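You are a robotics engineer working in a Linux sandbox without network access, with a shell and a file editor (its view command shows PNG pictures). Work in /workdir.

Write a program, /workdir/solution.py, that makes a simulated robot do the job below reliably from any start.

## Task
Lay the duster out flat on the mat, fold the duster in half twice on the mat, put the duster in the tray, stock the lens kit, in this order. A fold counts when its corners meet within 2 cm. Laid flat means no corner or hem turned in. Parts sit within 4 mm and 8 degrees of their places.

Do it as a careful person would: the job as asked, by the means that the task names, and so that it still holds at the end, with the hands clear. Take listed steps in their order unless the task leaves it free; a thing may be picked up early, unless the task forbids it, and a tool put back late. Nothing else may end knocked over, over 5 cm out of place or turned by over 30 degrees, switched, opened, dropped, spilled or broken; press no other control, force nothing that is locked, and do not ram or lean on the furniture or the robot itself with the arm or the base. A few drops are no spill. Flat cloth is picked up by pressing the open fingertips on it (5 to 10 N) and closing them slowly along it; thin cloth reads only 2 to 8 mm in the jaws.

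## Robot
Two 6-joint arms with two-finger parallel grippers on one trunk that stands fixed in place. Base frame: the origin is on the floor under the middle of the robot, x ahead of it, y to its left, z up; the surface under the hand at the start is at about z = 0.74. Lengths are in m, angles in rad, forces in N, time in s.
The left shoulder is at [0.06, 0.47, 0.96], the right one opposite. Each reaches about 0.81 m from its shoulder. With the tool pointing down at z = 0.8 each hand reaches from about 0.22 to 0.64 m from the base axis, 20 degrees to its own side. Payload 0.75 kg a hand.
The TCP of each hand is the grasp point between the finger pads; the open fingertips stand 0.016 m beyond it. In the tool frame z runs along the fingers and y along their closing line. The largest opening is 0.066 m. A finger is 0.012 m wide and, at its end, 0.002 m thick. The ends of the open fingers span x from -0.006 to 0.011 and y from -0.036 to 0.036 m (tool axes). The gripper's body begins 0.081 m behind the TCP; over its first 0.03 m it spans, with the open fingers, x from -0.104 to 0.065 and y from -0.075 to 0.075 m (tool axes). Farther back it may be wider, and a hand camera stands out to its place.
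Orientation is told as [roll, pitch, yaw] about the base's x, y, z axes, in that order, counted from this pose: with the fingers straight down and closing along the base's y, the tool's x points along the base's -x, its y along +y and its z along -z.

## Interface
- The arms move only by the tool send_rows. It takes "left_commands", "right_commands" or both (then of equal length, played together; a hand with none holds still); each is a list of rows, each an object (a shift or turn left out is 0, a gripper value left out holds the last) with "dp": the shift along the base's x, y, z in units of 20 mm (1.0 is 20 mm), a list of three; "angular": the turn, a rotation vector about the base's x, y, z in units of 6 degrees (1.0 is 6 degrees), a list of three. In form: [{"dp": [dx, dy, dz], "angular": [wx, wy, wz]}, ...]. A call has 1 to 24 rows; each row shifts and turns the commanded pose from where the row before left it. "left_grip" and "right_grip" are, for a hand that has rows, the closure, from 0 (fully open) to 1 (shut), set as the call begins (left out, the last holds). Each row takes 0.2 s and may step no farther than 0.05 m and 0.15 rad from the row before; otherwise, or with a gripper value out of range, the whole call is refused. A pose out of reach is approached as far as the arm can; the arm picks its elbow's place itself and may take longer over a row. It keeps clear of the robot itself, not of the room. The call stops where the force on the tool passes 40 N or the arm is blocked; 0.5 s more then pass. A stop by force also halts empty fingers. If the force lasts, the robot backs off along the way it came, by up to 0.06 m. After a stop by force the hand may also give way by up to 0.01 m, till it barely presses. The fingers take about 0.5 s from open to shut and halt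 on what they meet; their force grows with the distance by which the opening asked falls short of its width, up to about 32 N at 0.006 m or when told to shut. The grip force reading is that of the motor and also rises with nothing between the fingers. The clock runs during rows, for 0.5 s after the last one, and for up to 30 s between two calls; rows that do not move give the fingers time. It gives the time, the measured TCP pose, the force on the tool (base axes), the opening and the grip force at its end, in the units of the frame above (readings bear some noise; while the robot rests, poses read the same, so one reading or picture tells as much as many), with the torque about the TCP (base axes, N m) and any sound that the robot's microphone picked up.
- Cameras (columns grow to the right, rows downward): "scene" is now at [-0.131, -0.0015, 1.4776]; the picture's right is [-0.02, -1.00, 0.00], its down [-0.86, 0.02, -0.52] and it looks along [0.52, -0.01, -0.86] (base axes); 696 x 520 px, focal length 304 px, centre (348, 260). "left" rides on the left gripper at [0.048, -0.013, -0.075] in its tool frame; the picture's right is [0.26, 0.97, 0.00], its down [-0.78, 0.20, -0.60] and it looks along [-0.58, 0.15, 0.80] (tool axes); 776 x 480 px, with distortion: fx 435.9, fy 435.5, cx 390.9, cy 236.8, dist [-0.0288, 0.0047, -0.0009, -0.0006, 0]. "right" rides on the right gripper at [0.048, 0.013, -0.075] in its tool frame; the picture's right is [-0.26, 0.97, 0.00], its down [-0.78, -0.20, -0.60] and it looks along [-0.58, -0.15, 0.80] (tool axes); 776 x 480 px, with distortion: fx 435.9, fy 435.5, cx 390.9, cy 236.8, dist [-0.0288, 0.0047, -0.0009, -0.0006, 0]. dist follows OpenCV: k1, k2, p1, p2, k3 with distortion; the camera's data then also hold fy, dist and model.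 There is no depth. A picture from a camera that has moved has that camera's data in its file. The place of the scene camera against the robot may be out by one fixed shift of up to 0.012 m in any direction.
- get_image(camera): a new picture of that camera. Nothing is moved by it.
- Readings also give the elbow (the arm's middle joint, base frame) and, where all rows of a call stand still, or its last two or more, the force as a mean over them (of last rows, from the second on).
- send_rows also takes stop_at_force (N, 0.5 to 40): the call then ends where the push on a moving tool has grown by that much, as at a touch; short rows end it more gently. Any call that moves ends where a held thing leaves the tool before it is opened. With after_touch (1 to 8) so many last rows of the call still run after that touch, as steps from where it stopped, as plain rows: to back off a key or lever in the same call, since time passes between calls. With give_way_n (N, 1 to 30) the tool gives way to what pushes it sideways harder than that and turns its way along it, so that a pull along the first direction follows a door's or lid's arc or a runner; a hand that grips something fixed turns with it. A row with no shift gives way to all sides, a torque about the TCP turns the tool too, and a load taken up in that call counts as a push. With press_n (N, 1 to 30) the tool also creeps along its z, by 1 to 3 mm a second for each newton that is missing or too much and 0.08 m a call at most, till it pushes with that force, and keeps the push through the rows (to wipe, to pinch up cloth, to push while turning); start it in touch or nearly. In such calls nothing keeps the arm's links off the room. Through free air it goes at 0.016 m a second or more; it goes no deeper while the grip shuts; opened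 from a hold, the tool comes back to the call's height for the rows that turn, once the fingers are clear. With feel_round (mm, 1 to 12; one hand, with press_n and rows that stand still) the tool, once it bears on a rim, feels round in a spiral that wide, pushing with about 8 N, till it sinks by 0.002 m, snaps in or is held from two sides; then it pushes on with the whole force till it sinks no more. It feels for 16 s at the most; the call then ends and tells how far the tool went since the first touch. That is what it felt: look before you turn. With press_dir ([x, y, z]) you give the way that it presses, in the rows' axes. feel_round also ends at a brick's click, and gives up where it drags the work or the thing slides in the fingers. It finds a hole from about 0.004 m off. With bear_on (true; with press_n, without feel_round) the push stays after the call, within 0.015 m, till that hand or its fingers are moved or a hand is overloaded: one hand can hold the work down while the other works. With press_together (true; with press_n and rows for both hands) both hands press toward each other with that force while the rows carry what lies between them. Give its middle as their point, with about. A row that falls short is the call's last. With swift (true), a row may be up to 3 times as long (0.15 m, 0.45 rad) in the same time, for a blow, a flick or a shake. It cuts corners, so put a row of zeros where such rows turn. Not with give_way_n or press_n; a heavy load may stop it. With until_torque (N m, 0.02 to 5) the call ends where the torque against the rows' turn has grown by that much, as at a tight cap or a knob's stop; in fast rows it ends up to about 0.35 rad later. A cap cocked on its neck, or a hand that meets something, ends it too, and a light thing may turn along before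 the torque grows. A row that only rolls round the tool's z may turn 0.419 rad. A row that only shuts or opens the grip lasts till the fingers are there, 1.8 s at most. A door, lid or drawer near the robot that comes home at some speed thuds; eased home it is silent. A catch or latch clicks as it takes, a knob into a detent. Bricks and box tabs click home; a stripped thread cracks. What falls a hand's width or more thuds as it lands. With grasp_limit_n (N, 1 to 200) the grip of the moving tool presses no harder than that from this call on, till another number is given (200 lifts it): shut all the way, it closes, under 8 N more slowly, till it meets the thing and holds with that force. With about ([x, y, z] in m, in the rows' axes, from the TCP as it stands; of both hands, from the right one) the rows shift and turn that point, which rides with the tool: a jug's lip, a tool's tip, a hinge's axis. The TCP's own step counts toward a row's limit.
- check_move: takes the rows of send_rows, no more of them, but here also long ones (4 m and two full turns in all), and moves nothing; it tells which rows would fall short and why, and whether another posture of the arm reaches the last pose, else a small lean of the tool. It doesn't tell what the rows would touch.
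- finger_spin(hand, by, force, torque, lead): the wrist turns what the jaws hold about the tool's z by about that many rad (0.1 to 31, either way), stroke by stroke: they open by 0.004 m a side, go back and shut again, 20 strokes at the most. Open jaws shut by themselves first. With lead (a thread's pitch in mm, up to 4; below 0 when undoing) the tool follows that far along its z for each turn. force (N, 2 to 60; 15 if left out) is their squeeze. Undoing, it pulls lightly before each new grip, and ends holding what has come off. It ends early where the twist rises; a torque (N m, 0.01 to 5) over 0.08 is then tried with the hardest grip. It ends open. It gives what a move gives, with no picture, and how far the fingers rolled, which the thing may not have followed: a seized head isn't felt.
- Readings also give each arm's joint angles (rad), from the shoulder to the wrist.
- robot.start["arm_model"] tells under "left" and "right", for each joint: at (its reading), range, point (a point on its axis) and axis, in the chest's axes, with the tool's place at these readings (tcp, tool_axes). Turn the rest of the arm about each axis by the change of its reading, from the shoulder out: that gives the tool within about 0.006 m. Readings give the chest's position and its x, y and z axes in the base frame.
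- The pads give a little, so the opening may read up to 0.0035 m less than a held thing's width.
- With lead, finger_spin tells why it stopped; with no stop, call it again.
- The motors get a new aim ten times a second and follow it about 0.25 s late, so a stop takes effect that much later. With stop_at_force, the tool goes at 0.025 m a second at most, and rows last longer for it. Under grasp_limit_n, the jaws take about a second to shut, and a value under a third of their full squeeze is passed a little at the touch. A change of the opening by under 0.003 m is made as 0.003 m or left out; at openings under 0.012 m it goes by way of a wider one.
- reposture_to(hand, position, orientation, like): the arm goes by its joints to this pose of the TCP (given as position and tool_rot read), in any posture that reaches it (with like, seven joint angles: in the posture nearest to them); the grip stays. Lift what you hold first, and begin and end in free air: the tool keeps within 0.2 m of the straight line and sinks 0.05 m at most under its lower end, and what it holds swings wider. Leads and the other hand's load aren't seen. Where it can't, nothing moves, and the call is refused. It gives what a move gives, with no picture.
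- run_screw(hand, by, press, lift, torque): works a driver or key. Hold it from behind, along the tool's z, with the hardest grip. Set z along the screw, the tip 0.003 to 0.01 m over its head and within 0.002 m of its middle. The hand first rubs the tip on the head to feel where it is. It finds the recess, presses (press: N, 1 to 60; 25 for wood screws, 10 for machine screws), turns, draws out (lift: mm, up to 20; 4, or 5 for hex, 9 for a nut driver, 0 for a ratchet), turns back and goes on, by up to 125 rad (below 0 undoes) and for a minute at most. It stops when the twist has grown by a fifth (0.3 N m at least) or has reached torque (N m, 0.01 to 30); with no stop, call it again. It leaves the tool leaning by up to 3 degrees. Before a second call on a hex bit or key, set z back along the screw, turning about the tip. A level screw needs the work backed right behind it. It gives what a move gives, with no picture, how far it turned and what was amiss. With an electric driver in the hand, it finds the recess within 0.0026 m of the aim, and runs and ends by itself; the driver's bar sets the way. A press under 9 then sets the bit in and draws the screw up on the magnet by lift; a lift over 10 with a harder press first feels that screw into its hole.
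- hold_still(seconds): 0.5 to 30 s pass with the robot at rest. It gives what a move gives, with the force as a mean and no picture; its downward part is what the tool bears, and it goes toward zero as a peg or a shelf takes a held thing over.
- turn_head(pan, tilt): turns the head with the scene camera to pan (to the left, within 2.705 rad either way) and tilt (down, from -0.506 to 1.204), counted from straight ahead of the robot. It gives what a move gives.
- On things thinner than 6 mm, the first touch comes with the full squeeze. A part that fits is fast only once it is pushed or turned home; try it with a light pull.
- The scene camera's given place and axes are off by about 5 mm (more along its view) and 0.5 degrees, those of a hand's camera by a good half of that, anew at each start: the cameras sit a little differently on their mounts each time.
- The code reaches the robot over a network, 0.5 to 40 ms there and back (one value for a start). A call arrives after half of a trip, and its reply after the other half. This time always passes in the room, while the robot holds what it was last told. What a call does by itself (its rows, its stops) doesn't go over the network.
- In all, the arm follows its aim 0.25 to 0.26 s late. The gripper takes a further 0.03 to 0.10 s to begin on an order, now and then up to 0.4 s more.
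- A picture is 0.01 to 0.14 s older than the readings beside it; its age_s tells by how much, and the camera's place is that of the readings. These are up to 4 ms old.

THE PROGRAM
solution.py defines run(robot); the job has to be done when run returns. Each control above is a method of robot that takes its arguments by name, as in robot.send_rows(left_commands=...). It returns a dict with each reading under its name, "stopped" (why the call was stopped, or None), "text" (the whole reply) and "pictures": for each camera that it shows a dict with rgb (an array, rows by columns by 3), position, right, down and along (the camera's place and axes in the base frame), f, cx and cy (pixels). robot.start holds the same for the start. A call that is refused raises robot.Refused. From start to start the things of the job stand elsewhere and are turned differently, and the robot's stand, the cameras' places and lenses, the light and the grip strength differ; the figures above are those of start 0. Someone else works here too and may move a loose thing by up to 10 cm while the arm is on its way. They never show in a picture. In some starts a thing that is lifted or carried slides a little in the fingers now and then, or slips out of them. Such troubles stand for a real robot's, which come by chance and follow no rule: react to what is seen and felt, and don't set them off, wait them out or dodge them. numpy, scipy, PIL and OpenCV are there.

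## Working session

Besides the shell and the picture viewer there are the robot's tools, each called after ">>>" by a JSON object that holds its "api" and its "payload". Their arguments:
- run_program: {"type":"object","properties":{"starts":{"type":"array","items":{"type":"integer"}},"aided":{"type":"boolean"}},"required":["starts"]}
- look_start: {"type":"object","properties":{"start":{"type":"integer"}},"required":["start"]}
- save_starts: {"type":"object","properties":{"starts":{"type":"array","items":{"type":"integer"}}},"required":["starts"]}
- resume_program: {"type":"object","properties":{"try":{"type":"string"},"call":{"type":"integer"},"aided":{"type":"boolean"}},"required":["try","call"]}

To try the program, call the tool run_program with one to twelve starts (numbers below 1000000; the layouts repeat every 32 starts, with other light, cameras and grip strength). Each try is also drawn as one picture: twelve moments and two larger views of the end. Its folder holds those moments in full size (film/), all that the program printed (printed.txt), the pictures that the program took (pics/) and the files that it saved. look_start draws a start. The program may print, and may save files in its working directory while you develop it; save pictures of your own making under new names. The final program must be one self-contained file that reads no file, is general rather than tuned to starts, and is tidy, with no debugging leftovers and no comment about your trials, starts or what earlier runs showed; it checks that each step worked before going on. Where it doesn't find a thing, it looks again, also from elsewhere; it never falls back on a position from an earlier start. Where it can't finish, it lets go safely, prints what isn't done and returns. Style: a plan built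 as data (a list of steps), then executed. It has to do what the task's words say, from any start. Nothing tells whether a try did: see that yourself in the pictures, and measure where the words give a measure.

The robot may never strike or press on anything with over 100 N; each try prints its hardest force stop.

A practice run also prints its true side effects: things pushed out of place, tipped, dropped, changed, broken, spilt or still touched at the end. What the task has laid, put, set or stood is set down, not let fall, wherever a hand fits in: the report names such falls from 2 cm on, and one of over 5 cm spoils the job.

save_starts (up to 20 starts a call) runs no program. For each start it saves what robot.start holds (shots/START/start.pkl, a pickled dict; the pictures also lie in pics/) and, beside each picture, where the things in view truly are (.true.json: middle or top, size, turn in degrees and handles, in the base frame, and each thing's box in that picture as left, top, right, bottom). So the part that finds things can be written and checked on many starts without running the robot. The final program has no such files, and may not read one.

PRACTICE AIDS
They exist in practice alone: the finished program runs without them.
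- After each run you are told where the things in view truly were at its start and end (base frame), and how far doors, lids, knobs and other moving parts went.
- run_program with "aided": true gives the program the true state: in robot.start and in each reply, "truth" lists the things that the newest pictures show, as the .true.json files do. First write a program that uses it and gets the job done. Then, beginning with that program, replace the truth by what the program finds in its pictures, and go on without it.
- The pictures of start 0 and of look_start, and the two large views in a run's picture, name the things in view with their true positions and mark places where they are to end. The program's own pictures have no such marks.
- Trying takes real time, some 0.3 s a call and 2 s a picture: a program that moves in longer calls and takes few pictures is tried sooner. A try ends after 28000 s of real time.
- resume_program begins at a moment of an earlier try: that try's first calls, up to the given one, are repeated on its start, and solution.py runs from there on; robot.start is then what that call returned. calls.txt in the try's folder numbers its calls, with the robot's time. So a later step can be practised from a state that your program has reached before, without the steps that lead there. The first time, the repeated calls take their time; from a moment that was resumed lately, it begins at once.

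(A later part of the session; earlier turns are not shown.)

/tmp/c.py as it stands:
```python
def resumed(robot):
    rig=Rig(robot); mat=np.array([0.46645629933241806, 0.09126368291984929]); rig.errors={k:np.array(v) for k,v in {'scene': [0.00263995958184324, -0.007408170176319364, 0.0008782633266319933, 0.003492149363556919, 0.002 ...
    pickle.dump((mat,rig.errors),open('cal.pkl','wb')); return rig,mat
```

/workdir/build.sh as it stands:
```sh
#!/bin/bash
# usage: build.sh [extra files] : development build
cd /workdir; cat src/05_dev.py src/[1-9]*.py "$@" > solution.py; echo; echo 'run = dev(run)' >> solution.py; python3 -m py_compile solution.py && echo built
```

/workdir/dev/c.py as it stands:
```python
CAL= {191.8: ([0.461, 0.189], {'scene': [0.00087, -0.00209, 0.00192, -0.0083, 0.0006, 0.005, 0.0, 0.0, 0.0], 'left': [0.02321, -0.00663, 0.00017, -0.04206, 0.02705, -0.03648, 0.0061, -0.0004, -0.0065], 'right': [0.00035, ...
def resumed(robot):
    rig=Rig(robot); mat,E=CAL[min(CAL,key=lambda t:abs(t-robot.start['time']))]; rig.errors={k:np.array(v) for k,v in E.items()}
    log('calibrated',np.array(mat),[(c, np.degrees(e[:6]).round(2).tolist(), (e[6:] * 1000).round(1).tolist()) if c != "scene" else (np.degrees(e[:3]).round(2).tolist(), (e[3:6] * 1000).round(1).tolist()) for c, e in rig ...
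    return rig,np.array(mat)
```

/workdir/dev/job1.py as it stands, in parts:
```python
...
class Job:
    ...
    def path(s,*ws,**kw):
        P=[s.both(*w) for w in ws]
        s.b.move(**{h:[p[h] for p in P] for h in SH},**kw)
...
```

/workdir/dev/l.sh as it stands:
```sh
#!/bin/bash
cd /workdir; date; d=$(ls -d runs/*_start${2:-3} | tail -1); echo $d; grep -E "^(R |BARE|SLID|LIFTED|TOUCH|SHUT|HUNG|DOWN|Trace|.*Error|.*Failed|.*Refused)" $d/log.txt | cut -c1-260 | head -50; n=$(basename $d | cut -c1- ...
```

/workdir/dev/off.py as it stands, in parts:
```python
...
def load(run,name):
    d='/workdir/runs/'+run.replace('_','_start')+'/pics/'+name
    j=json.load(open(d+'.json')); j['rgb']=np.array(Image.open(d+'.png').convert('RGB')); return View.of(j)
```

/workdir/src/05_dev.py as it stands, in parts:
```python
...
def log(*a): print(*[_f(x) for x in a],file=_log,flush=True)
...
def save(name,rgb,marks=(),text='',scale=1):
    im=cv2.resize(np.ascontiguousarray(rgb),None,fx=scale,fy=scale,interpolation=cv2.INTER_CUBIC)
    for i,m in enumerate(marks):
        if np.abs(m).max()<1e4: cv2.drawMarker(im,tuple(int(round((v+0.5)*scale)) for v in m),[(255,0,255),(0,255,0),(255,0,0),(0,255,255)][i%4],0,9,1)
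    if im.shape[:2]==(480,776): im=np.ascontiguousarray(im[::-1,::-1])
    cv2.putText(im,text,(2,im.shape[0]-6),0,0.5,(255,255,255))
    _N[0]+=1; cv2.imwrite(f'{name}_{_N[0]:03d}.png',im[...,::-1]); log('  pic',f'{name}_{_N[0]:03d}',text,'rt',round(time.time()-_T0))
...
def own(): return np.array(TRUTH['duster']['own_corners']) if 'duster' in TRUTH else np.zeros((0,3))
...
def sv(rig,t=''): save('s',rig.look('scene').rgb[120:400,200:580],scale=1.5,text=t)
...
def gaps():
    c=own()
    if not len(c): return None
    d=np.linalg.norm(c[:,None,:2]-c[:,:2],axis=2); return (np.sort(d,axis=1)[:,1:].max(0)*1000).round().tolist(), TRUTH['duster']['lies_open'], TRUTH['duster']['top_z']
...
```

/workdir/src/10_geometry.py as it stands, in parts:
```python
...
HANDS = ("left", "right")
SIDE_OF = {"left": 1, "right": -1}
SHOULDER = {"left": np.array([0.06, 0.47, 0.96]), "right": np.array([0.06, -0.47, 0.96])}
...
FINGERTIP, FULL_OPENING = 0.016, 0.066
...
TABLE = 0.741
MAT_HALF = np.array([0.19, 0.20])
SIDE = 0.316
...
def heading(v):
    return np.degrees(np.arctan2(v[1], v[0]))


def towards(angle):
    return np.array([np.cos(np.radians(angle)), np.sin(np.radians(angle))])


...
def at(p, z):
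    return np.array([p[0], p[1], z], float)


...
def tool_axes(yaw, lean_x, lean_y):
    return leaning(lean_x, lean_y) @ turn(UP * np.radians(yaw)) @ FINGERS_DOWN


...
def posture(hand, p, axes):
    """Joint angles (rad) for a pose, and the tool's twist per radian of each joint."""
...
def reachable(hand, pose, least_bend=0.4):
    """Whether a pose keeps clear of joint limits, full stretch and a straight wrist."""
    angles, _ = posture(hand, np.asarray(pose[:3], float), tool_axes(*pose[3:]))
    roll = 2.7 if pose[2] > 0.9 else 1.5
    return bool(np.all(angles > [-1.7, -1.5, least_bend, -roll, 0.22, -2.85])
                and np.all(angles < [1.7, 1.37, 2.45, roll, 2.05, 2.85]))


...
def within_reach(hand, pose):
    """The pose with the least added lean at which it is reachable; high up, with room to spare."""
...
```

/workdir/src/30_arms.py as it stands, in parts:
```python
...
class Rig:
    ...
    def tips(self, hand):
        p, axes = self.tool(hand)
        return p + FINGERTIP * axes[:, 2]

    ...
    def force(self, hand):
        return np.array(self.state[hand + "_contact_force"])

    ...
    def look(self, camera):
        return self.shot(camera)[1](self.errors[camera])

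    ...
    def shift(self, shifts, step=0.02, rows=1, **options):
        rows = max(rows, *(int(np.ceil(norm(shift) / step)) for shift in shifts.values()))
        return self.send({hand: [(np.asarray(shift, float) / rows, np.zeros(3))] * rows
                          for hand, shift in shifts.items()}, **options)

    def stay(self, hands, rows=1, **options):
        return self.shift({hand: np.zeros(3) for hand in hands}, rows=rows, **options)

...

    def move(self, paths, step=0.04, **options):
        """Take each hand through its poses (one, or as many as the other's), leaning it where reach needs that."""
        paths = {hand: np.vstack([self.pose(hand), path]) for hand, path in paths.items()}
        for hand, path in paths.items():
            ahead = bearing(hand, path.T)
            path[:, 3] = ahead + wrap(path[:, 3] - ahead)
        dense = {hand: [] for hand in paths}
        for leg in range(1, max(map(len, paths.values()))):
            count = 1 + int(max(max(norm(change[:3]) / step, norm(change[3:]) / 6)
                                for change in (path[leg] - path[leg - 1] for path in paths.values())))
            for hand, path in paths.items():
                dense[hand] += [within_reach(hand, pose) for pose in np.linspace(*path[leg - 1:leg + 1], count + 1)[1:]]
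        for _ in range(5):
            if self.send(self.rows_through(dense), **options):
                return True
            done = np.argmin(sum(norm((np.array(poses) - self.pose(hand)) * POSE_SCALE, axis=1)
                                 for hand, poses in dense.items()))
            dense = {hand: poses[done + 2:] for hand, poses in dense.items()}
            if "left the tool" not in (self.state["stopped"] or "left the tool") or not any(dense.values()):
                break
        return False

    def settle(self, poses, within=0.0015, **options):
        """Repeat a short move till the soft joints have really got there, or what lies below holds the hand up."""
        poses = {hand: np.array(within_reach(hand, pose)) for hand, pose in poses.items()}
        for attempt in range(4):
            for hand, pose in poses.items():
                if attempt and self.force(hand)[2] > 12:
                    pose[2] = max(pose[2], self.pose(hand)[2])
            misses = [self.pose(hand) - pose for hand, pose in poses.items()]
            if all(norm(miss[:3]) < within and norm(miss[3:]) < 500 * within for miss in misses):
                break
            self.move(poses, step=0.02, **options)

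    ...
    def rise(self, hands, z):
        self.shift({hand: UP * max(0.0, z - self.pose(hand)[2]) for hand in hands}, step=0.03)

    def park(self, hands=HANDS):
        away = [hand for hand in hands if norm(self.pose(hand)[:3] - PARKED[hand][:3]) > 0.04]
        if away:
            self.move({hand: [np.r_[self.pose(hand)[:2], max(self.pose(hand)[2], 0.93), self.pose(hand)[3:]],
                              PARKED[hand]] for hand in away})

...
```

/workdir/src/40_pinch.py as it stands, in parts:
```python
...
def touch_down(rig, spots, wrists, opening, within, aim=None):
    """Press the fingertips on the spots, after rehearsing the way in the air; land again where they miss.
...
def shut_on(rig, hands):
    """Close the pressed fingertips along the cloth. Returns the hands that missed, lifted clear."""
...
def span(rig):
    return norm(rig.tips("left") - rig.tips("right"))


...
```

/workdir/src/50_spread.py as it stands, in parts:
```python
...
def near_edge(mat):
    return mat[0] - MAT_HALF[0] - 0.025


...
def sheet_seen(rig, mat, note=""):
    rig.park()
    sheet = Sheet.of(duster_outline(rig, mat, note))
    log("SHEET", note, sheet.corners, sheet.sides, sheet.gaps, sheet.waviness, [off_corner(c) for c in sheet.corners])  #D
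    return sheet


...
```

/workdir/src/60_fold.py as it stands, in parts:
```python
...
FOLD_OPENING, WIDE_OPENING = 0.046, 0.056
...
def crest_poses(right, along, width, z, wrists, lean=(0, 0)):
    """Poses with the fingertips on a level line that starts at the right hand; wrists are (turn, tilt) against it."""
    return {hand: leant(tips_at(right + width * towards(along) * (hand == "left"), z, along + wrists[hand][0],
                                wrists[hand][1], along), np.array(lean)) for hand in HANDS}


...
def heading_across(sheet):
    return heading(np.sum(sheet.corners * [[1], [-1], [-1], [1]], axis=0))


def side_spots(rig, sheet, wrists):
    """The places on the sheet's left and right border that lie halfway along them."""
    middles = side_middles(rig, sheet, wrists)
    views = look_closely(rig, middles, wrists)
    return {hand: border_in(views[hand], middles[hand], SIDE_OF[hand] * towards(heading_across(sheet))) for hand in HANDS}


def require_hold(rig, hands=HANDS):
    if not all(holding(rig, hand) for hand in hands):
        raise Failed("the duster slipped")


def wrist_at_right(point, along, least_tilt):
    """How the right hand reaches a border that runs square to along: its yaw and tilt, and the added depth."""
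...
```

View /workdir/pics/a.png

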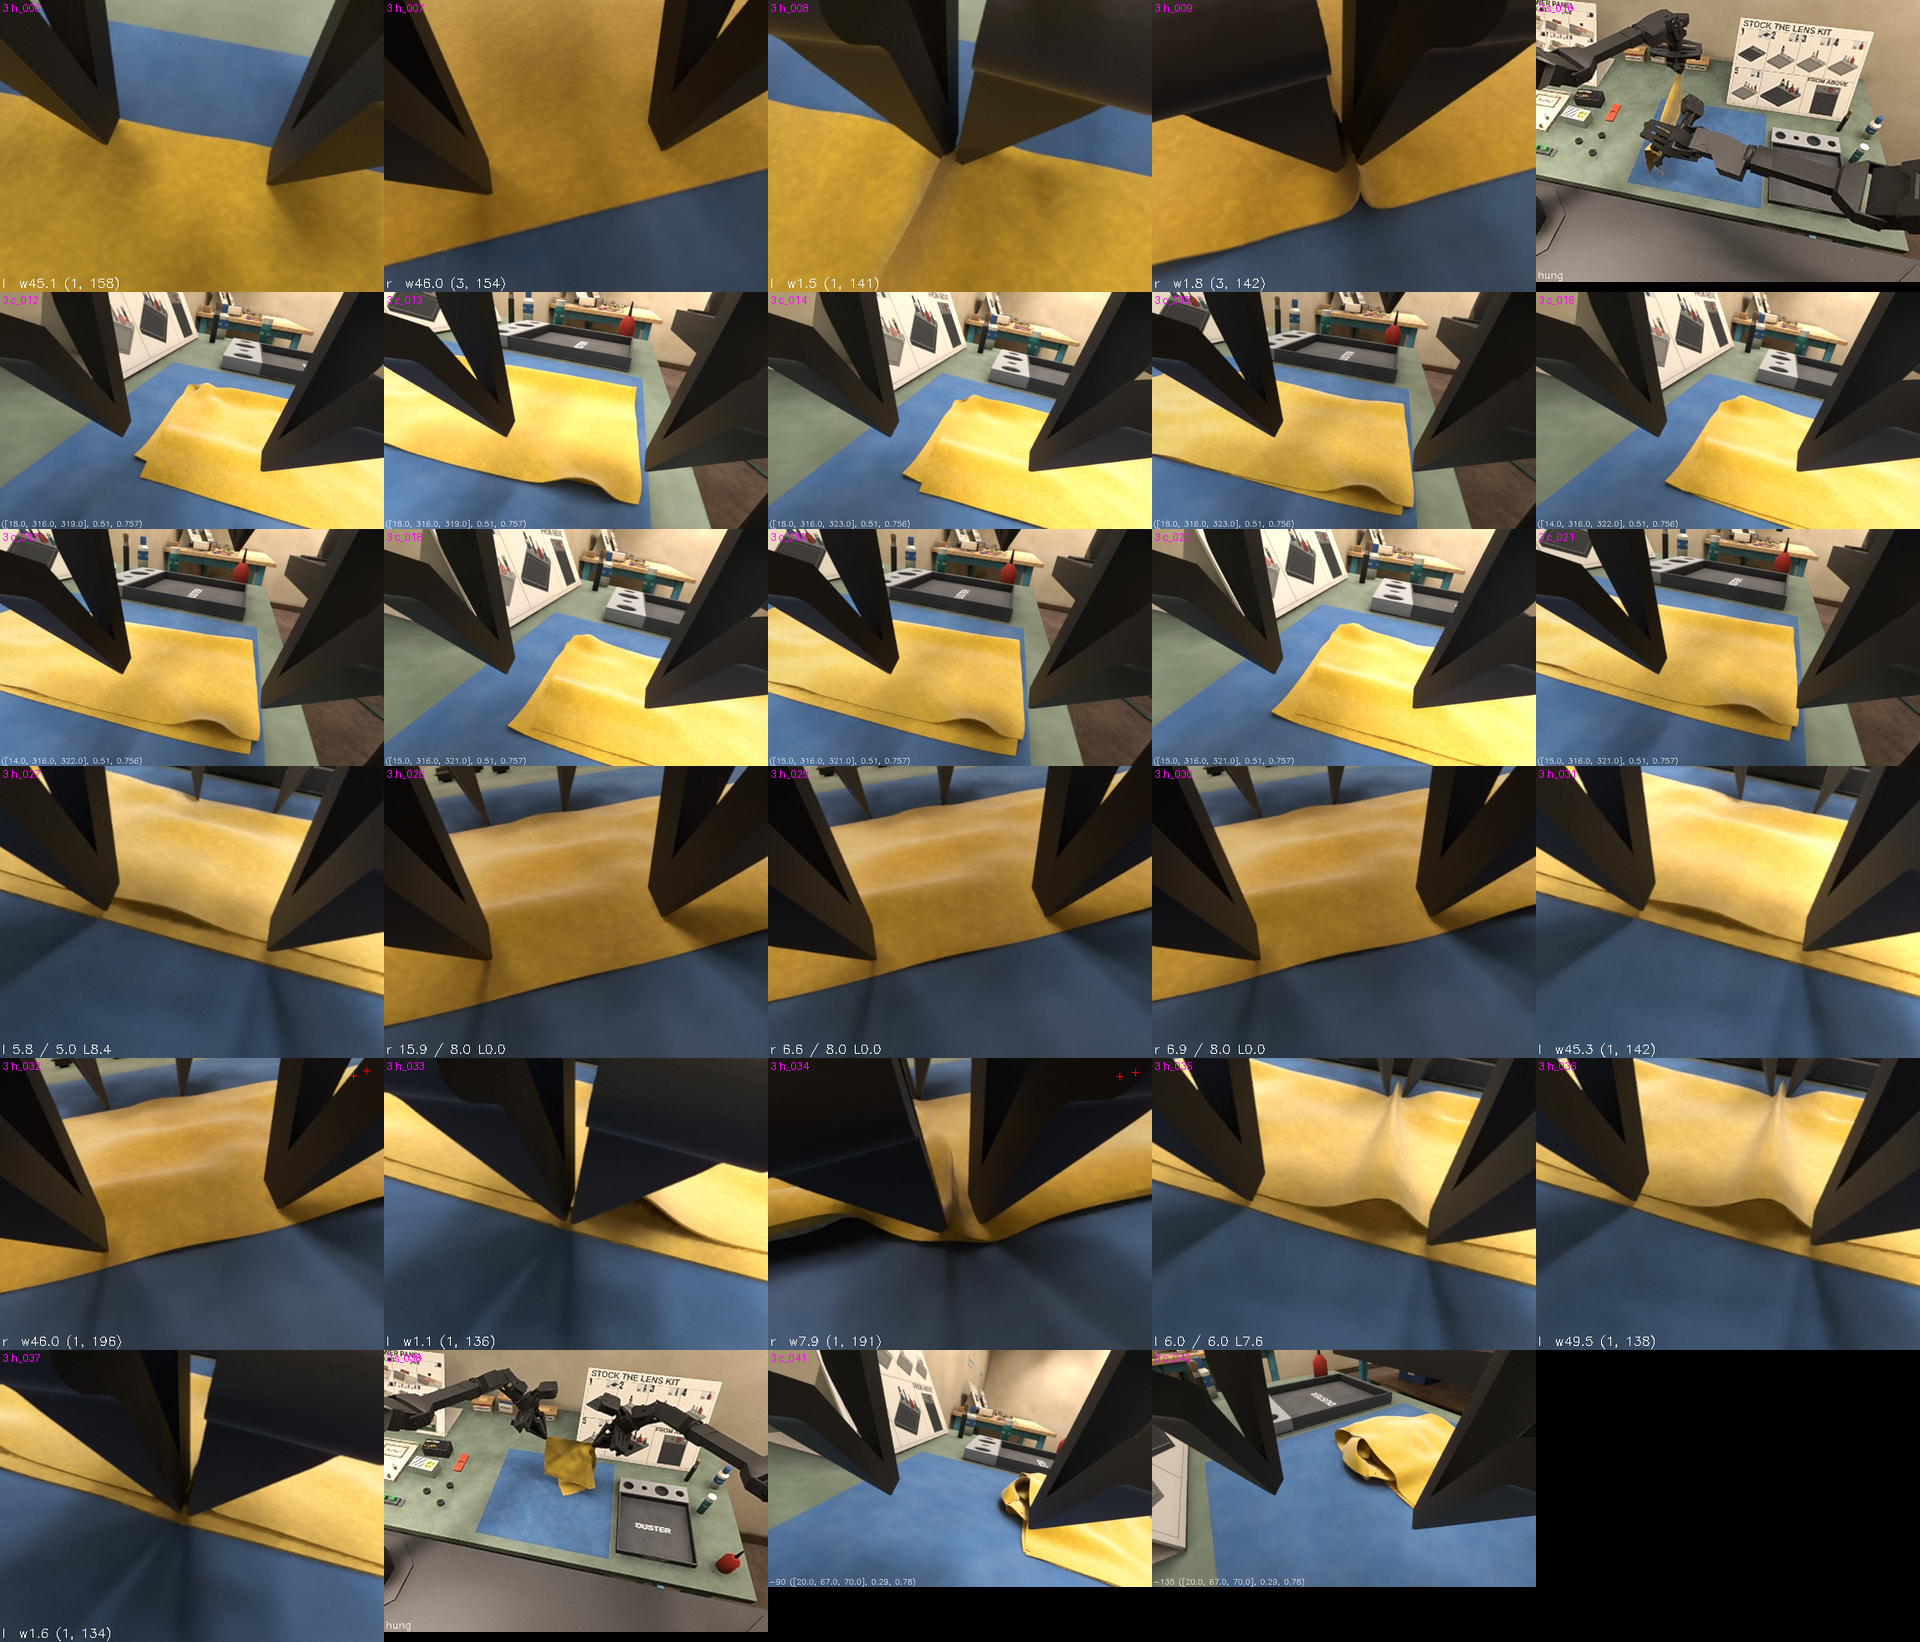

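```bash
cd /workdir; cat > /tmp/ik.py <<'E'
exec(open('/workdir/src/10_geometry.py').read())
import pickle
st=pickle.load(open('/workdir/shots/'+sorted(__import__('os').listdir('/workdir/shots'))[0]+'/start.pkl','rb'))
print([np.round(j['range'],2).tolist() for j in st['arm_model']['left']['joints']] if 'joints' in st['arm_model']['left'] else st['arm_model']['left'])
for hand,ys in (('left',(0.11,0.19,0.24,0.28)),('right',(-0.05,0.03,0.12))):
  for x in (0.232,0.282):
    for y in ys:
      for h in (90,75):
        for t in (40,50):
          hh=-SIDE_OF[hand]*h; out=[]
          for yaw in (hh+90*SIDE_OF[hand],hh-90*SIDE_OF[hand]):
            pose=np.r_[x,y,0.76,yaw,t*towards(hh)]
            a,_=posture(hand,pose[:3],tool_axes(*pose[3:])); out.append((int(yaw),a.round(2).tolist(),reachable(hand,pose)))
          if t==50 or h==90: print(hand[0],x,y,h,t,out[0])
E
python3 /tmp/ik.py; grep -h -o "SHORT.*" runs/0[5-9]*/log.txt runs/1*/log.txt | sed -E 's/[0-9.]+//g' | cut -c1-170 | sort | uniq -c | sort -rn | head -5
```

```text
{'at': [1.0828, 0.48346, 0.0, 0.88907, 0.0007, 1.79158, 1.07809], 'range': [[-3.05433, 3.05433], [-1.81514, 1.22173], [0.0, 0.0], [0.03491, 3.10669], [-3.05433, 3.05433], [-1.8326, 2.19911], [-3.05433, 3.05433]], 'point': [[0.06, 0.47, -0.048], [0.06, 0.47, 0.0], [0.06, 0.47, 0.0], [0.1501, 0.3002, 0.2379], [0.242, 0.1271, 0.2773], [0.288, 0.0405, 0.297], [0.2868, 0.0425, 0.1923]], 'axis': [[0.0, 0.0, -1.0], [0.8833, 0.4688, 0.0], [0.0, 0.0, 0.0], [0.8833, 0.4688, 0.0], [-0.4596, 0.866, -0.197], [0.8834, 0.4687, -0.0007], [0.0111, -0.0195, 0.9997]], 'slides': [False, False, False, False, False, False, False], 'tcp': [0.2858, 0.0443, 0.0973], 'tool_axes': [[-0.9999, 0.004, 0.0104], [0.0042, 0.9998, 0.0194], [-0.0103, 0.0195, -0.9998]]}
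l 0.232 0.11 90 40 (0, [-0.93, 0.68, 2.14, -2.14, 0.47, 1.14], False)
l 0.232 0.11 90 50 (0, [-0.88, 0.76, 2.19, -2.31, 0.73, 1.38], False)
l 0.232 0.11 75 50 (15, [-1.01, 0.74, 2.25, -2.8, 0.74, 1.51], False)
l 0.232 0.19 90 40 (0, [-0.72, 0.62, 2.35, -2.11, 0.6, 1.34], False)
l 0.232 0.19 90 50 (0, [-0.64, 0.73, 2.38, -2.18, 0.85, 1.53], False)
l 0.232 0.19 75 50 (15, [-0.78, 0.73, 2.47, -2.64, 0.92, 1.61], False)
l 0.232 0.24 90 40 (0, [-0.53, 0.6, 2.45, -2.01, 0.66, 1.45], False)
l 0.232 0.24 90 50 (0, [-0.42, 0.73, 2.46, -2.03, 0.89, 1.63], False)
l 0.232 0.24 75 50 (15, [-0.55, 0.75, 2.57, -2.47, 1.01, 1.71], False)
l 0.232 0.28 90 40 (0, [-0.34, 0.6, 2.51, -1.87, 0.69, 1.52], False)
l 0.232 0.28 90 50 (0, [-0.21, 0.73, 2.5, -1.86, 0.9, 1.69], False)
l 0.232 0.28 75 50 (15, [-0.31, 0.77, 2.62, -2.29, 1.02, 1.82], False)
l 0.282 0.11 90 40 (0, [-0.81, 0.72, 2.01, -1.85, 0.48, 0.94], False)
l 0.282 0.11 90 50 (0, [-0.75, 0.79, 2.06, -2.08, 0.7, 1.24], False)
l 0.282 0.11 75 50 (15, [-0.86, 0.76, 2.15, -2.58, 0.67, 1.41], False)
l 0.282 0.19 90 40 (0, [-0.6, 0.66, 2.21, -1.83, 0.58, 1.15], False)
l 0.282 0.19 90 50 (0, [-0.52, 0.75, 2.23, -1.96, 0.8, 1.38], False)
l 0.282 0.19 75 50 (15, [-0.63, 0.73, 2.34, -2.42, 0.82, 1.51], False)
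l 0.282 0.24 90 40 (0, [-0.43, 0.63, 2.3, -1.74, 0.64, 1.24], False)
l 0.282 0.24 90 50 (0, [-0.33, 0.73, 2.31, -1.82, 0.84, 1.44], False)
l 0.282 0.24 75 50 (15, [-0.42, 0.73, 2.43, -2.26, 0.88, 1.58], False)
l 0.282 0.28 90 40 (0, [-0.27, 0.62, 2.35, -1.63, 0.67, 1.3], False)
l 0.282 0.28 90 50 (0, [-0.16, 0.73, 2.34, -1.68, 0.86, 1.48], False)
l 0.282 0.28 75 50 (15, [-0.23, 0.73, 2.47, -2.1, 0.9, 1.63], False)
r 0.232 -0.05 90 40 (0, [1.04, 0.75, 1.94, 2.05, 0.38, -0.93], False)
r 0.232 -0.05 90 50 (0, [1.0, 0.8, 2.01, 2.34, 0.61, -1.26], False)
r 0.232 -0.05 75 50 (-15, [1.12, 0.79, 2.06, 2.88, 0.59, -1.47], False)
r 0.232 0.03 90 40 (0, [1.14, 0.87, 1.65, 1.67, 0.27, -0.44], False)
r 0.232 0.03 90 50 (0, [1.11, 0.9, 1.73, 2.26, 0.46, -1.05], False)
r 0.232 0.03 75 50 (-15, [1.21, 0.88, 1.77, 2.94, 0.39, -1.45], False)
r 0.232 0.12 90 40 (0, [1.21, 1.06, 1.23, 0.89, 0.29, 0.42], True)
r 0.232 0.12 90 50 (0, [1.2, 1.06, 1.34, 1.88, 0.3, -0.58], False)
r 0.232 0.12 75 50 (-15, [1.28, 1.04, 1.38, 3.0, 0.16, -1.45], False)
r 0.282 -0.05 90 40 (0, [0.92, 0.8, 1.83, 1.74, 0.41, -0.71], False)
r 0.282 -0.05 90 50 (0, [0.88, 0.84, 1.89, 2.1, 0.6, -1.11], False)
r 0.282 -0.05 75 50 (-15, [0.98, 0.82, 1.97, 2.64, 0.54, -1.35], False)
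r 0.282 0.03 90 40 (0, [1.03, 0.92, 1.54, 1.4, 0.34, -0.25], True)
r 0.282 0.03 90 50 (0, [1.0, 0.94, 1.62, 2.0, 0.47, -0.86], False)
r 0.282 0.03 75 50 (-15, [1.09, 0.92, 1.69, 2.66, 0.36, -1.25], False)
r 0.282 0.12 90 40 (0, [1.12, 1.11, 1.11, 0.83, 0.39, 0.43], True)
r 0.282 0.12 90 50 (0, [1.1, 1.11, 1.23, 1.6, 0.35, -0.35], False)
r 0.282 0.12 75 50 (-15, [1.18, 1.08, 1.29, 2.36, 0.14, -0.88], False)
     50 SHORT  hand out of reach, approached as far as the arm can: row  (row : the arm is stretched; short by  m and  rad) right joints allow a turn about the to
     47 SHORT pproached as far as the arm can: row  (row : joint  at its end ( is at the shoulder); short by  m and  rad) right_position: [, -, 
     39 SHORT pproached as far as the arm can: row  (row : joint  at its end ( is at the shoulder); short by  m and  rad) left joints allow a turn about the too
     29 SHORT pproached as far as the arm can: row  (row : joint  at its end ( is at the shoulder); short by  m and  rad) right joints allow a turn about the to
     28 SHORT pproached as far as the arm can: row  (row : joint  at its end ( is at the shoulder); short by  m and  rad) left joints allow a turn about the tool'
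```

```bash
cd /workdir; python3 - <<'E'
s=open('src/30_arms.py').read()
s=s.replace("def move(self, paths, step=0.04, **options):","def move(self, paths, step=0.04, exact=False, **options):")
s=s.replace("dense[hand] += [within_reach(hand, pose) for pose in np.linspace(*path[leg - 1:leg + 1], count + 1)[1:]]","dense[hand] += [pose if exact else within_reach(hand, pose)\n                                for pose in np.linspace(*path[leg - 1:leg + 1], count + 1)[1:]]")
s=s.replace("def settle(self, poses, within=0.0015, **options):","def settle(self, poses, within=0.0015, exact=False, **options):")
s=s.replace("np.array(within_reach(hand, pose)) for hand, pose in poses.items()}","np.array(pose if exact else within_reach(hand, pose)) for hand, pose in poses.items()}")
s=s.replace("self.move(poses, step=0.02, **options)","self.move(poses, step=0.02, exact=exact, **options)")
open('src/30_arms.py','w').write(s)
E
cat > dev/g1.py <<'E'
MAXCALLS[0]=120
OVERHANG=0.032
def fold_once(rig, mat):
    sheet = sheet_seen(rig, mat, "before")
    along = heading_across(sheet)
    right, deeper = wrist_at_right(sheet.corners[1:3].mean(0) + 0.015 * towards(along), along, 11)
    wrists, inward = {"left": (along, 10), "right": right}, {"left": -towards(along), "right": towards(along)}
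    borders = side_spots(rig, sheet, wrists)
    slack = np.clip(SIDE - norm(borders["left"] - borders["right"]) - 0.004, 0, 0.012)
    borders["right"] += deeper * inward["right"]
    touch_down(rig, {hand: borders[hand] + 0.011 * inward[hand] for hand in HANDS}, wrists, FOLD_OPENING, dict.fromkeys(HANDS, (0.003, 0.0014)))
    shut_on(rig, HANDS); require_hold(rig)
    near = mat[0] - MAT_HALF[0] + 0.008
    width = span(rig) + 0.002 + slack
    reached = SHOULDER["left"][1] - np.sqrt(0.718 ** 2 - (near + span(rig) - SHOULDER["left"][0]) ** 2)
    end = np.array([near, max(mat[1] - MAT_HALF[1] + 0.04, 0.0, reached)])
    way, run, over, wrists, along = towards(-90), min(0.22, 0.285 - end[1]), 20, {"left": (0, 10), "right": (right[0] - along, 10)}, 0
    right, begun = rig.tips("right")[:2], heading(rig.tips("left") - rig.tips("right"))
    stations = [crest_poses(right, begun, width, 0.92, wrists)]
    stations += [crest_poses(right + share * (end - run * way - right), begun + share * (along - begun), width, 0.92, wrists) for share in np.linspace(0, 1, 7)[1:]]
    rig.move({hand: [station[hand] for station in stations] for hand in HANDS}, step=0.025)
    rig.settle(stations[-1], 0.003)
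    rig.look('scene'); log("HUNG", own(), span(rig), width)
    course = [(1, 0.145, 0), (0.78, 0.118, 0.25), (0.52, 0.075, 0.6), (0.3, 0.035, 0.9), (0.14, 0.011, 1), (0, 0.008, 1)]
    stations = [crest_poses(end - share * run * way, along, width, TABLE + height, wrists, -tilt * over * way) for share, height, tilt in course]
    rig.move({hand: [station[hand] for station in stations] for hand in HANDS}, step=0.015)
    rig.stay(HANDS, rows=3)
    sv(rig,'down'); log("DOWN", _calls[0], own(), span(rig), rig.tips('left'), rig.tips('right'))
    end[0] = near_edge(mat) - OVERHANG + 0.011 + deeper
    wrists['right']=(wrists['right'][0],0)
    rig.move(crest_poses(end, along, width, TABLE + 0.009, wrists, -over * way), step=0.01)
    sv(rig,'slid'); log("R slid", _calls[0], own(), span(rig), rig.tips('left'), rig.tips('right'))
    rig.stay(HANDS, grip=dict.fromkeys(HANDS, 0.02))
    rig.shift({hand: at(0.02 * way, 0.012) for hand in HANDS}, step=0.01)
    rig.shift({hand: at(0.02 * way, 0.03) for hand in HANDS}, step=0.01, grip=dict.fromkeys(HANDS, FULL_OPENING))
    rig.rise(HANDS, 0.86)
    rig.park(); sv(rig,'free'); log('R free',_calls[0],own(),gaps())

def jaw_pose(hand, tip, tilt, opening, back=0.0):
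    inward = towards(-95 * SIDE_OF[hand])
    wrist = np.r_[180 - 5 * SIDE_OF[hand], tilt * inward]
    axes = tool_axes(*wrist)
    return np.r_[tip - axes @ [0, np.sign(-axes[2, 1]) * opening / 2, FINGERTIP + back], wrist]

def run(robot):
    rig,mat=resumed(robot)
    fold_once(rig,mat)
    c=own(); c=c[np.argsort(c[:,0])[:2]]
    corner={'left':c[:,1].max(),'right':c[:,1].mean()-0.158}
    tip={h:np.array([near_edge(mat)-0.018,corner[h]-0.003*SIDE_OF[h],TABLE-0.014]) for h in HANDS}
    for back in (0.1,0.04):
        poses={h:jaw_pose(h,tip[h],42,0.05,back) for h in HANDS}
        rig.move({h:[np.r_[p[:2]+[0.03,0],0.9,p[3],35*towards(-115*SIDE_OF[h])],p] for h,p in poses.items()} if back>0.05 else poses,exact=True,grip=dict.fromkeys(HANDS,0.05))
        log('R at',back,[rig.pose(h)-poses[h] for h in HANDS],rig.state['text'][-900:] if 'short' in rig.state['text'] else '')
        sv(rig,f'{back}')
        for h in HANDS: save('c',rig.look(h).rgb,text=f'{h} {back}')
E
./build.sh /tmp/c.py dev/g1.py
```

```text
built
```

>>> {"api": "resume_program", "payload": {"try": "072_start3", "call": 120, "aided": true}}

```text
start 3: the program ran to its end; ended at 232 s after 58 calls; force stops 0; side effects: none; picture: runs/105_start3/film.png
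truly, at the start (base frame, m): duster middle [0.411, 0.043, 0.76], its own corners [[0.383, 0.104, 0.741], [0.418, 0.064, 0.759], [0.461, -0.078, 0.742], [0.361, 0.016, 0.746]], 20% lying open; mat top [0.463, 0.089, 0.741], turned -90.0 degrees; tray top [0.403, -0.236, 0.744], turned -90.0 degrees; lens spray bottle middle [0.622, -0.447, 0.788], turned 27.0 degrees; lens brush middle [0.629, -0.357, 0.79], turned -71.0 degrees; air blower middle [0.317, -0.422, 0.79], turned -60.0 degrees; swab tube middle [0.501, -0.386, 0.78], turned 1.0 degrees; tray middle [0.435, -0.236, 0.752], turned -90.0 degrees
truly, at the end (base frame, m): duster middle [0.386, 0.061, 0.743], its own corners [[0.552, 0.125, 0.744], [0.537, 0.135, 0.741], [0.231, 0.137, 0.737], [0.239, 0.134, 0.741]], 51% lying open; mat top [0.463, 0.089, 0.741], turned -90.0 degrees; lens spray bottle middle [0.622, -0.447, 0.788], turned 27.0 degrees; lens brush middle [0.629, -0.357, 0.79], turned -71.0 degrees; air blower middle [0.317, -0.422, 0.79], turned -60.0 degrees; tray middle [0.435, -0.236, 0.752], turned -90.0 degrees; thumb nut middle [0.348, 0.434, 0.747], turned -90.0 degrees; thumb nut middle [0.383, 0.499, 0.747], turned -90.0 degrees; clamp bar middle [0.538, 0.439, 0.744], turned 0.0 degrees; screw terminal middle [0.323, 0.584, 0.756], turned -90.0 degrees; supply module middle [0.473, 0.544, 0.761], turned -95.0 degrees
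```

```bash
cd /workdir; dev/l.sh c,s; tail -22 runs/105_start3/log.txt | cut -c1-420
```

```text
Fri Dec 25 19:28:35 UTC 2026
runs/105_start3
TOUCH ['left', [1.3, -1.5], [-0.3, -0.4, -0.2], [-4.4, 2.3, 8.3]] ['right', [-1.5, -1.1], [-0.4, 0.2, -0.3], [-2.0, -3.8, 9.7]]
TOUCH ['right', [0.6, 0.5], [-0.1, -0.0, 0.2], [-1.9, -2.7, 10.1]]
SHUT 28 left 0.0019 10.9 [0.442, 0.238, 0.746] -0.2 [[0.585, 0.241, 0.741], [0.312, 0.236, 0.741], [0.303, -0.075, 0.741], [0.582, -0.077, 0.741]]
SHUT 29 right 0.0019 26.3 [0.443, -0.054, 0.748] 0.2 [[0.585, 0.241, 0.741], [0.312, 0.236, 0.741], [0.303, -0.075, 0.741], [0.582, -0.077, 0.741]]
HUNG [[0.59, 0.206, 0.776], [0.582, 0.217, 0.772], [0.277, 0.234, 0.78], [0.284, 0.207, 0.775]] 0.2928 0.2951
DOWN 39 [[0.591, 0.122, 0.743], [0.583, 0.132, 0.741], [0.275, 0.134, 0.742], [0.273, 0.133, 0.741]] 0.2958 [0.586, -0.001, 0.765] [0.29, -0.002, 0.768]
R slid 41 [[0.553, 0.124, 0.744], [0.537, 0.134, 0.741], [0.231, 0.138, 0.737], [0.239, 0.134, 0.741]] 0.2972 [0.541, 0.005, 0.752] [0.244, 0.001, 0.761]
R free 47 [[0.552, 0.125, 0.744], [0.537, 0.135, 0.741], [0.231, 0.137, 0.737], [0.239, 0.134, 0.741]] [[18.0, 313.0, 321.0], 0.51, 0.756]
R at 0.1 [[0.025, 0.007, 0.07, -357.151, -11.428, 11.703], [0.022, -0.0, 0.046, 0.327, -7.917, -6.984]] 
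R at 0.04 [[0.029, 0.04, 0.112, -357.303, -10.137, 11.237], [0.022, -0.034, 0.083, -0.004, -6.669, -7.055]] 06]
(1920, 564)
  > 54 230.8 l [0.265, 0.195, 0.899] [-182, -14, -31] F[0.8, -0.8, 0.9] w0.0499/0.1 r [0.258, -0.075, 0.872] [185, -11, 35] F[-0.1, 0.1, 1.0] w0.0499/0.1  SHORT pproached as far as the arm can: row 1 (row 1: joint 6 at its end (1 is at the shoulder); short by 0.029 m and 0.07 rad) right_position: [0.2605, -0.0748, 0.873
  > 55 231.6 l [0.264, 0.193, 0.897] [-182, -14, -31] F[-0.1, -0.3, 0.7] w0.0499/0.1 r [0.257, -0.072, 0.868] [185, -10, 35] F[0.7, -1.6, 0.7] w0.0499/0.0  SHORT pproached as far as the arm can: row 1 (row 1: joint 6 at its end (1 is at the shoulder); short by 0.044 m and 0.105 rad) right_position: [0.2602, -0.0724, 0.87
R at 0.04 [[0.029, 0.04, 0.112, -357.303, -10.137, 11.237], [0.022, -0.034, 0.083, -0.004, -6.669, -7.055]] 06]
left_elbow: [0.122, 0.4241, 1.2562]
left hand out of reach, approached as far as the arm can: row 1 (row 1: joint 6 at its end (1 is at the shoulder); short by 0.044 m and 0.105 rad)
right_position: [0.2602, -0.0724, 0.8703]
right_tool_rot: [-0.649, -0.155, -3.026]
right_contact_force: [0.7, -1.6, 0.7]
right_wrist_torque: [-0.02, -0.01, 0.04]
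right_width: 0.0499
right_grip_force: 0.0
right_joint angles: [0.867, 0.3, 0.0, 2.005, 0.962, 0.695, -3.06]
right_elbow: [0.1541, -0.3589, 1.229]
right hand out of reach, approached as far as the arm can: row 1 (row 1: joint 6 at its end (1 is at the shoulder); short by 0.032 m and 0.07 rad)
left joints allow a turn about the tool's z of: [0.0, -6.109]
right joints allow a turn about the tool's z of: [6.109, 0.0]
chest position: [0.0001, -0.0001, 0.96]
chest axes: [[1.0, 0.0, 0.0], [0.0, 1.0, 0.0], [0.0, 0.0, 1.0]]
head pan, tilt: [0.222, 0.901]
  pic s_016 0.04 rt 131
  pic c_017 left 0.04 rt 132
  pic c_018 right 0.04 rt 133
```

View /workdir/pics/a.png

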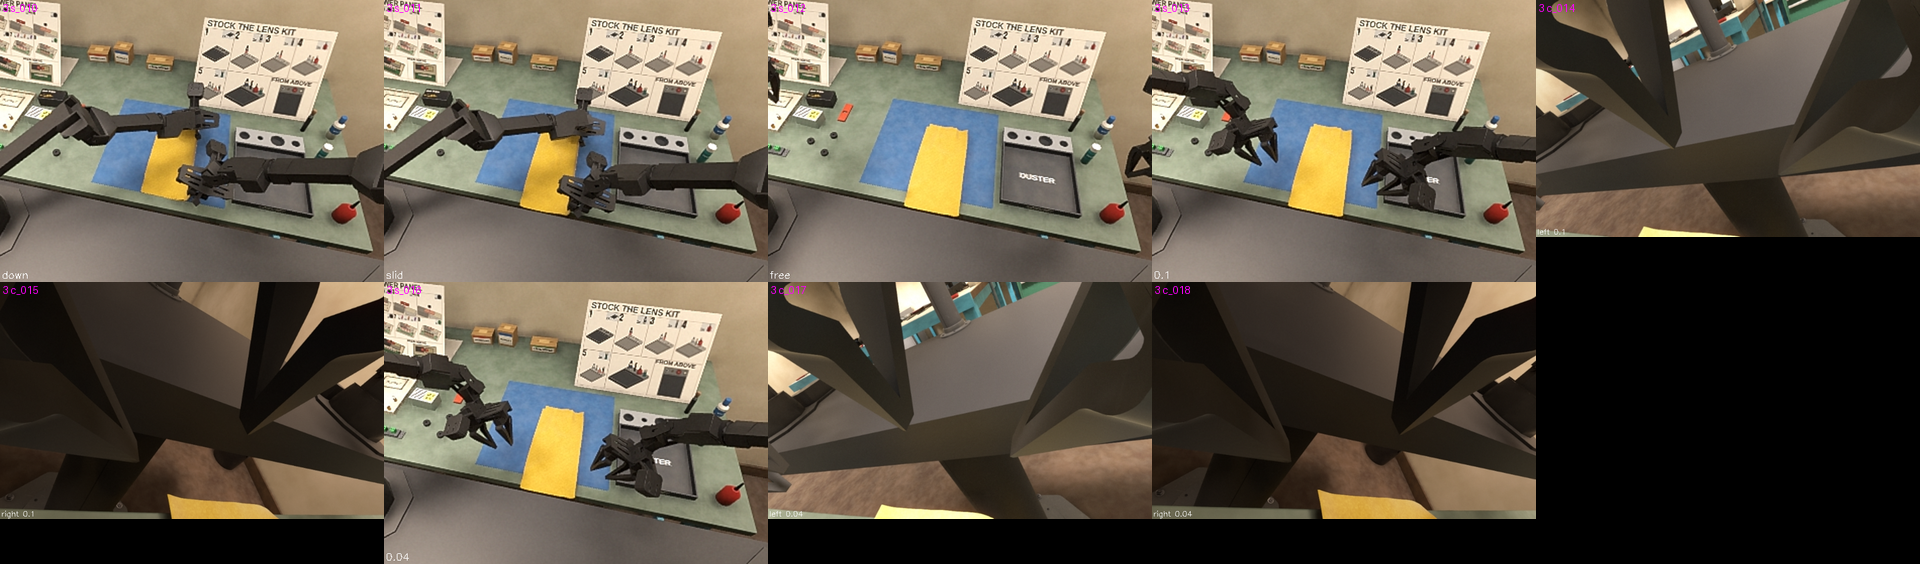

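```bash
cd /workdir; python3 - <<'E'
s=open('dev/g1.py').read()
a=s.index("    near = mat[0]"); b=s.index("    width =")
s=s[:a]+"    near = near_edge(mat) - OVERHANG + 0.011 + deeper\n"+s[b:]
s=s.replace('max(mat[1] - MAT_HALF[1] + 0.04, 0.0, reached)','max(mat[1] - MAT_HALF[1] + 0.04, -0.03, reached)').replace('(right[0] - along, 10)}, 0','(right[0] - along, 0)}, 0')
a=s.index("    course = "); b=s.index("    rig.stay(HANDS, grip=dict.fromkeys(HANDS, 0.02))")
s=s[:a]+'''    course = [(1, 0.145, 0), (0.78, 0.118, 0.25), (0.52, 0.075, 0.6), (0.3, 0.035, 0.9), (0.14, 0.012, 1), (0, 0.01, 1)]
    stations = [crest_poses(end - share * run * way, along, width, TABLE + height, wrists, -tilt * over * way) for share, height, tilt in course]
    rig.move({hand: [station[hand] for station in stations[:-1]] for hand in HANDS}, step=0.015)
    log("R low", rig.tips('left'), rig.tips('right'))
    rig.move(stations[-1], step=0.01)
    log("R low", rig.tips('left'), rig.tips('right'))
    rig.move(stations[-1])
    sv(rig,'down'); log("DOWN", _calls[0], own(), span(rig), rig.tips('left'), rig.tips('right'))
'''+s[b:]
s=s.replace("np.r_[180 - 5 * SIDE_OF[hand], tilt * inward]","np.r_[-5 * SIDE_OF[hand], tilt * inward]")
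s+='''
    poses={h:jaw_pose(h,tip[h],42,0.05,0.02) for h in HANDS}
    rig.settle(poses,0.002,exact=True)
    log('R at',_calls[0],[rig.pose(h)-poses[h] for h in HANDS],[rig.force(h) for h in HANDS])
    sv(rig,'0.02')
    for h in HANDS: save('c',rig.look(h).rgb,text=f'{h} 0.02')
    poses={h:jaw_pose(h,tip[h],42,0.05,0.0) for h in HANDS}
    rig.move(poses,step=0.006,exact=True); rig.settle(poses,0.002,exact=True)
    log('R at',_calls[0],[rig.pose(h)-poses[h] for h in HANDS],[rig.force(h) for h in HANDS])
    for h in HANDS: save('c',rig.look(h).rgb,text=f'{h} 0')
    rig.stay(HANDS,grip=dict.fromkeys(HANDS,0),grasp_limit_n=30)
    rig.stay(HANDS,grip=dict.fromkeys(HANDS,0),grasp_limit_n=200)
    for h in HANDS: save('c',rig.look(h).rgb,text=f'{h} shut')
    sv(rig,'shut'); log('R shut',_calls[0],[rig.width(h) for h in HANDS],own(),[rig.tips(h) for h in HANDS])
'''
open('dev/g1.py','w').write(s)
E
./build.sh /tmp/c.py dev/g1.py
```

```text
built
```

>>> {"api": "resume_program", "payload": {"try": "072_start3", "call": 120, "aided": true}}

```text
start 3: the program ran to its end; ended at 239 s after 72 calls; force stops 2, the hardest at 40 N; side effects: lens cloth is still touched; picture: runs/106_start3/film.png
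truly, at the start (base frame, m): duster middle [0.411, 0.043, 0.76], its own corners [[0.383, 0.104, 0.741], [0.418, 0.064, 0.759], [0.461, -0.078, 0.742], [0.361, 0.016, 0.746]], 20% lying open; mat top [0.463, 0.089, 0.741], turned -90.0 degrees; tray top [0.403, -0.236, 0.744], turned -90.0 degrees; lens spray bottle middle [0.622, -0.447, 0.788], turned 27.0 degrees; lens brush middle [0.629, -0.357, 0.79], turned -71.0 degrees; air blower middle [0.317, -0.422, 0.79], turned -60.0 degrees; swab tube middle [0.501, -0.386, 0.78], turned 1.0 degrees; tray middle [0.435, -0.236, 0.752], turned -90.0 degrees
truly, at the end (base frame, m): duster middle [0.377, 0.027, 0.743], its own corners [[0.539, 0.083, 0.742], [0.529, 0.093, 0.743], [0.221, 0.098, 0.736], [0.224, 0.101, 0.737]], 47% lying open; mat top [0.463, 0.089, 0.741], turned -90.0 degrees; tray top [0.403, -0.236, 0.744], turned -90.0 degrees; lens spray bottle middle [0.622, -0.447, 0.788], turned 27.0 degrees; lens brush middle [0.629, -0.357, 0.79], turned -71.0 degrees; air blower middle [0.317, -0.422, 0.79], turned -60.0 degrees; swab tube middle [0.501, -0.386, 0.78], turned 1.0 degrees; tray middle [0.435, -0.236, 0.752], turned -90.0 degrees; thumb nut middle [0.348, 0.434, 0.747], turned -90.0 degrees; thumb nut middle [0.423, 0.434, 0.747], turned -90.0 degrees; thumb nut middle [0.383, 0.499, 0.747], turned -90.0 degrees; clamp bar middle [0.538, 0.439, 0.744], turned 0.0 degrees
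```

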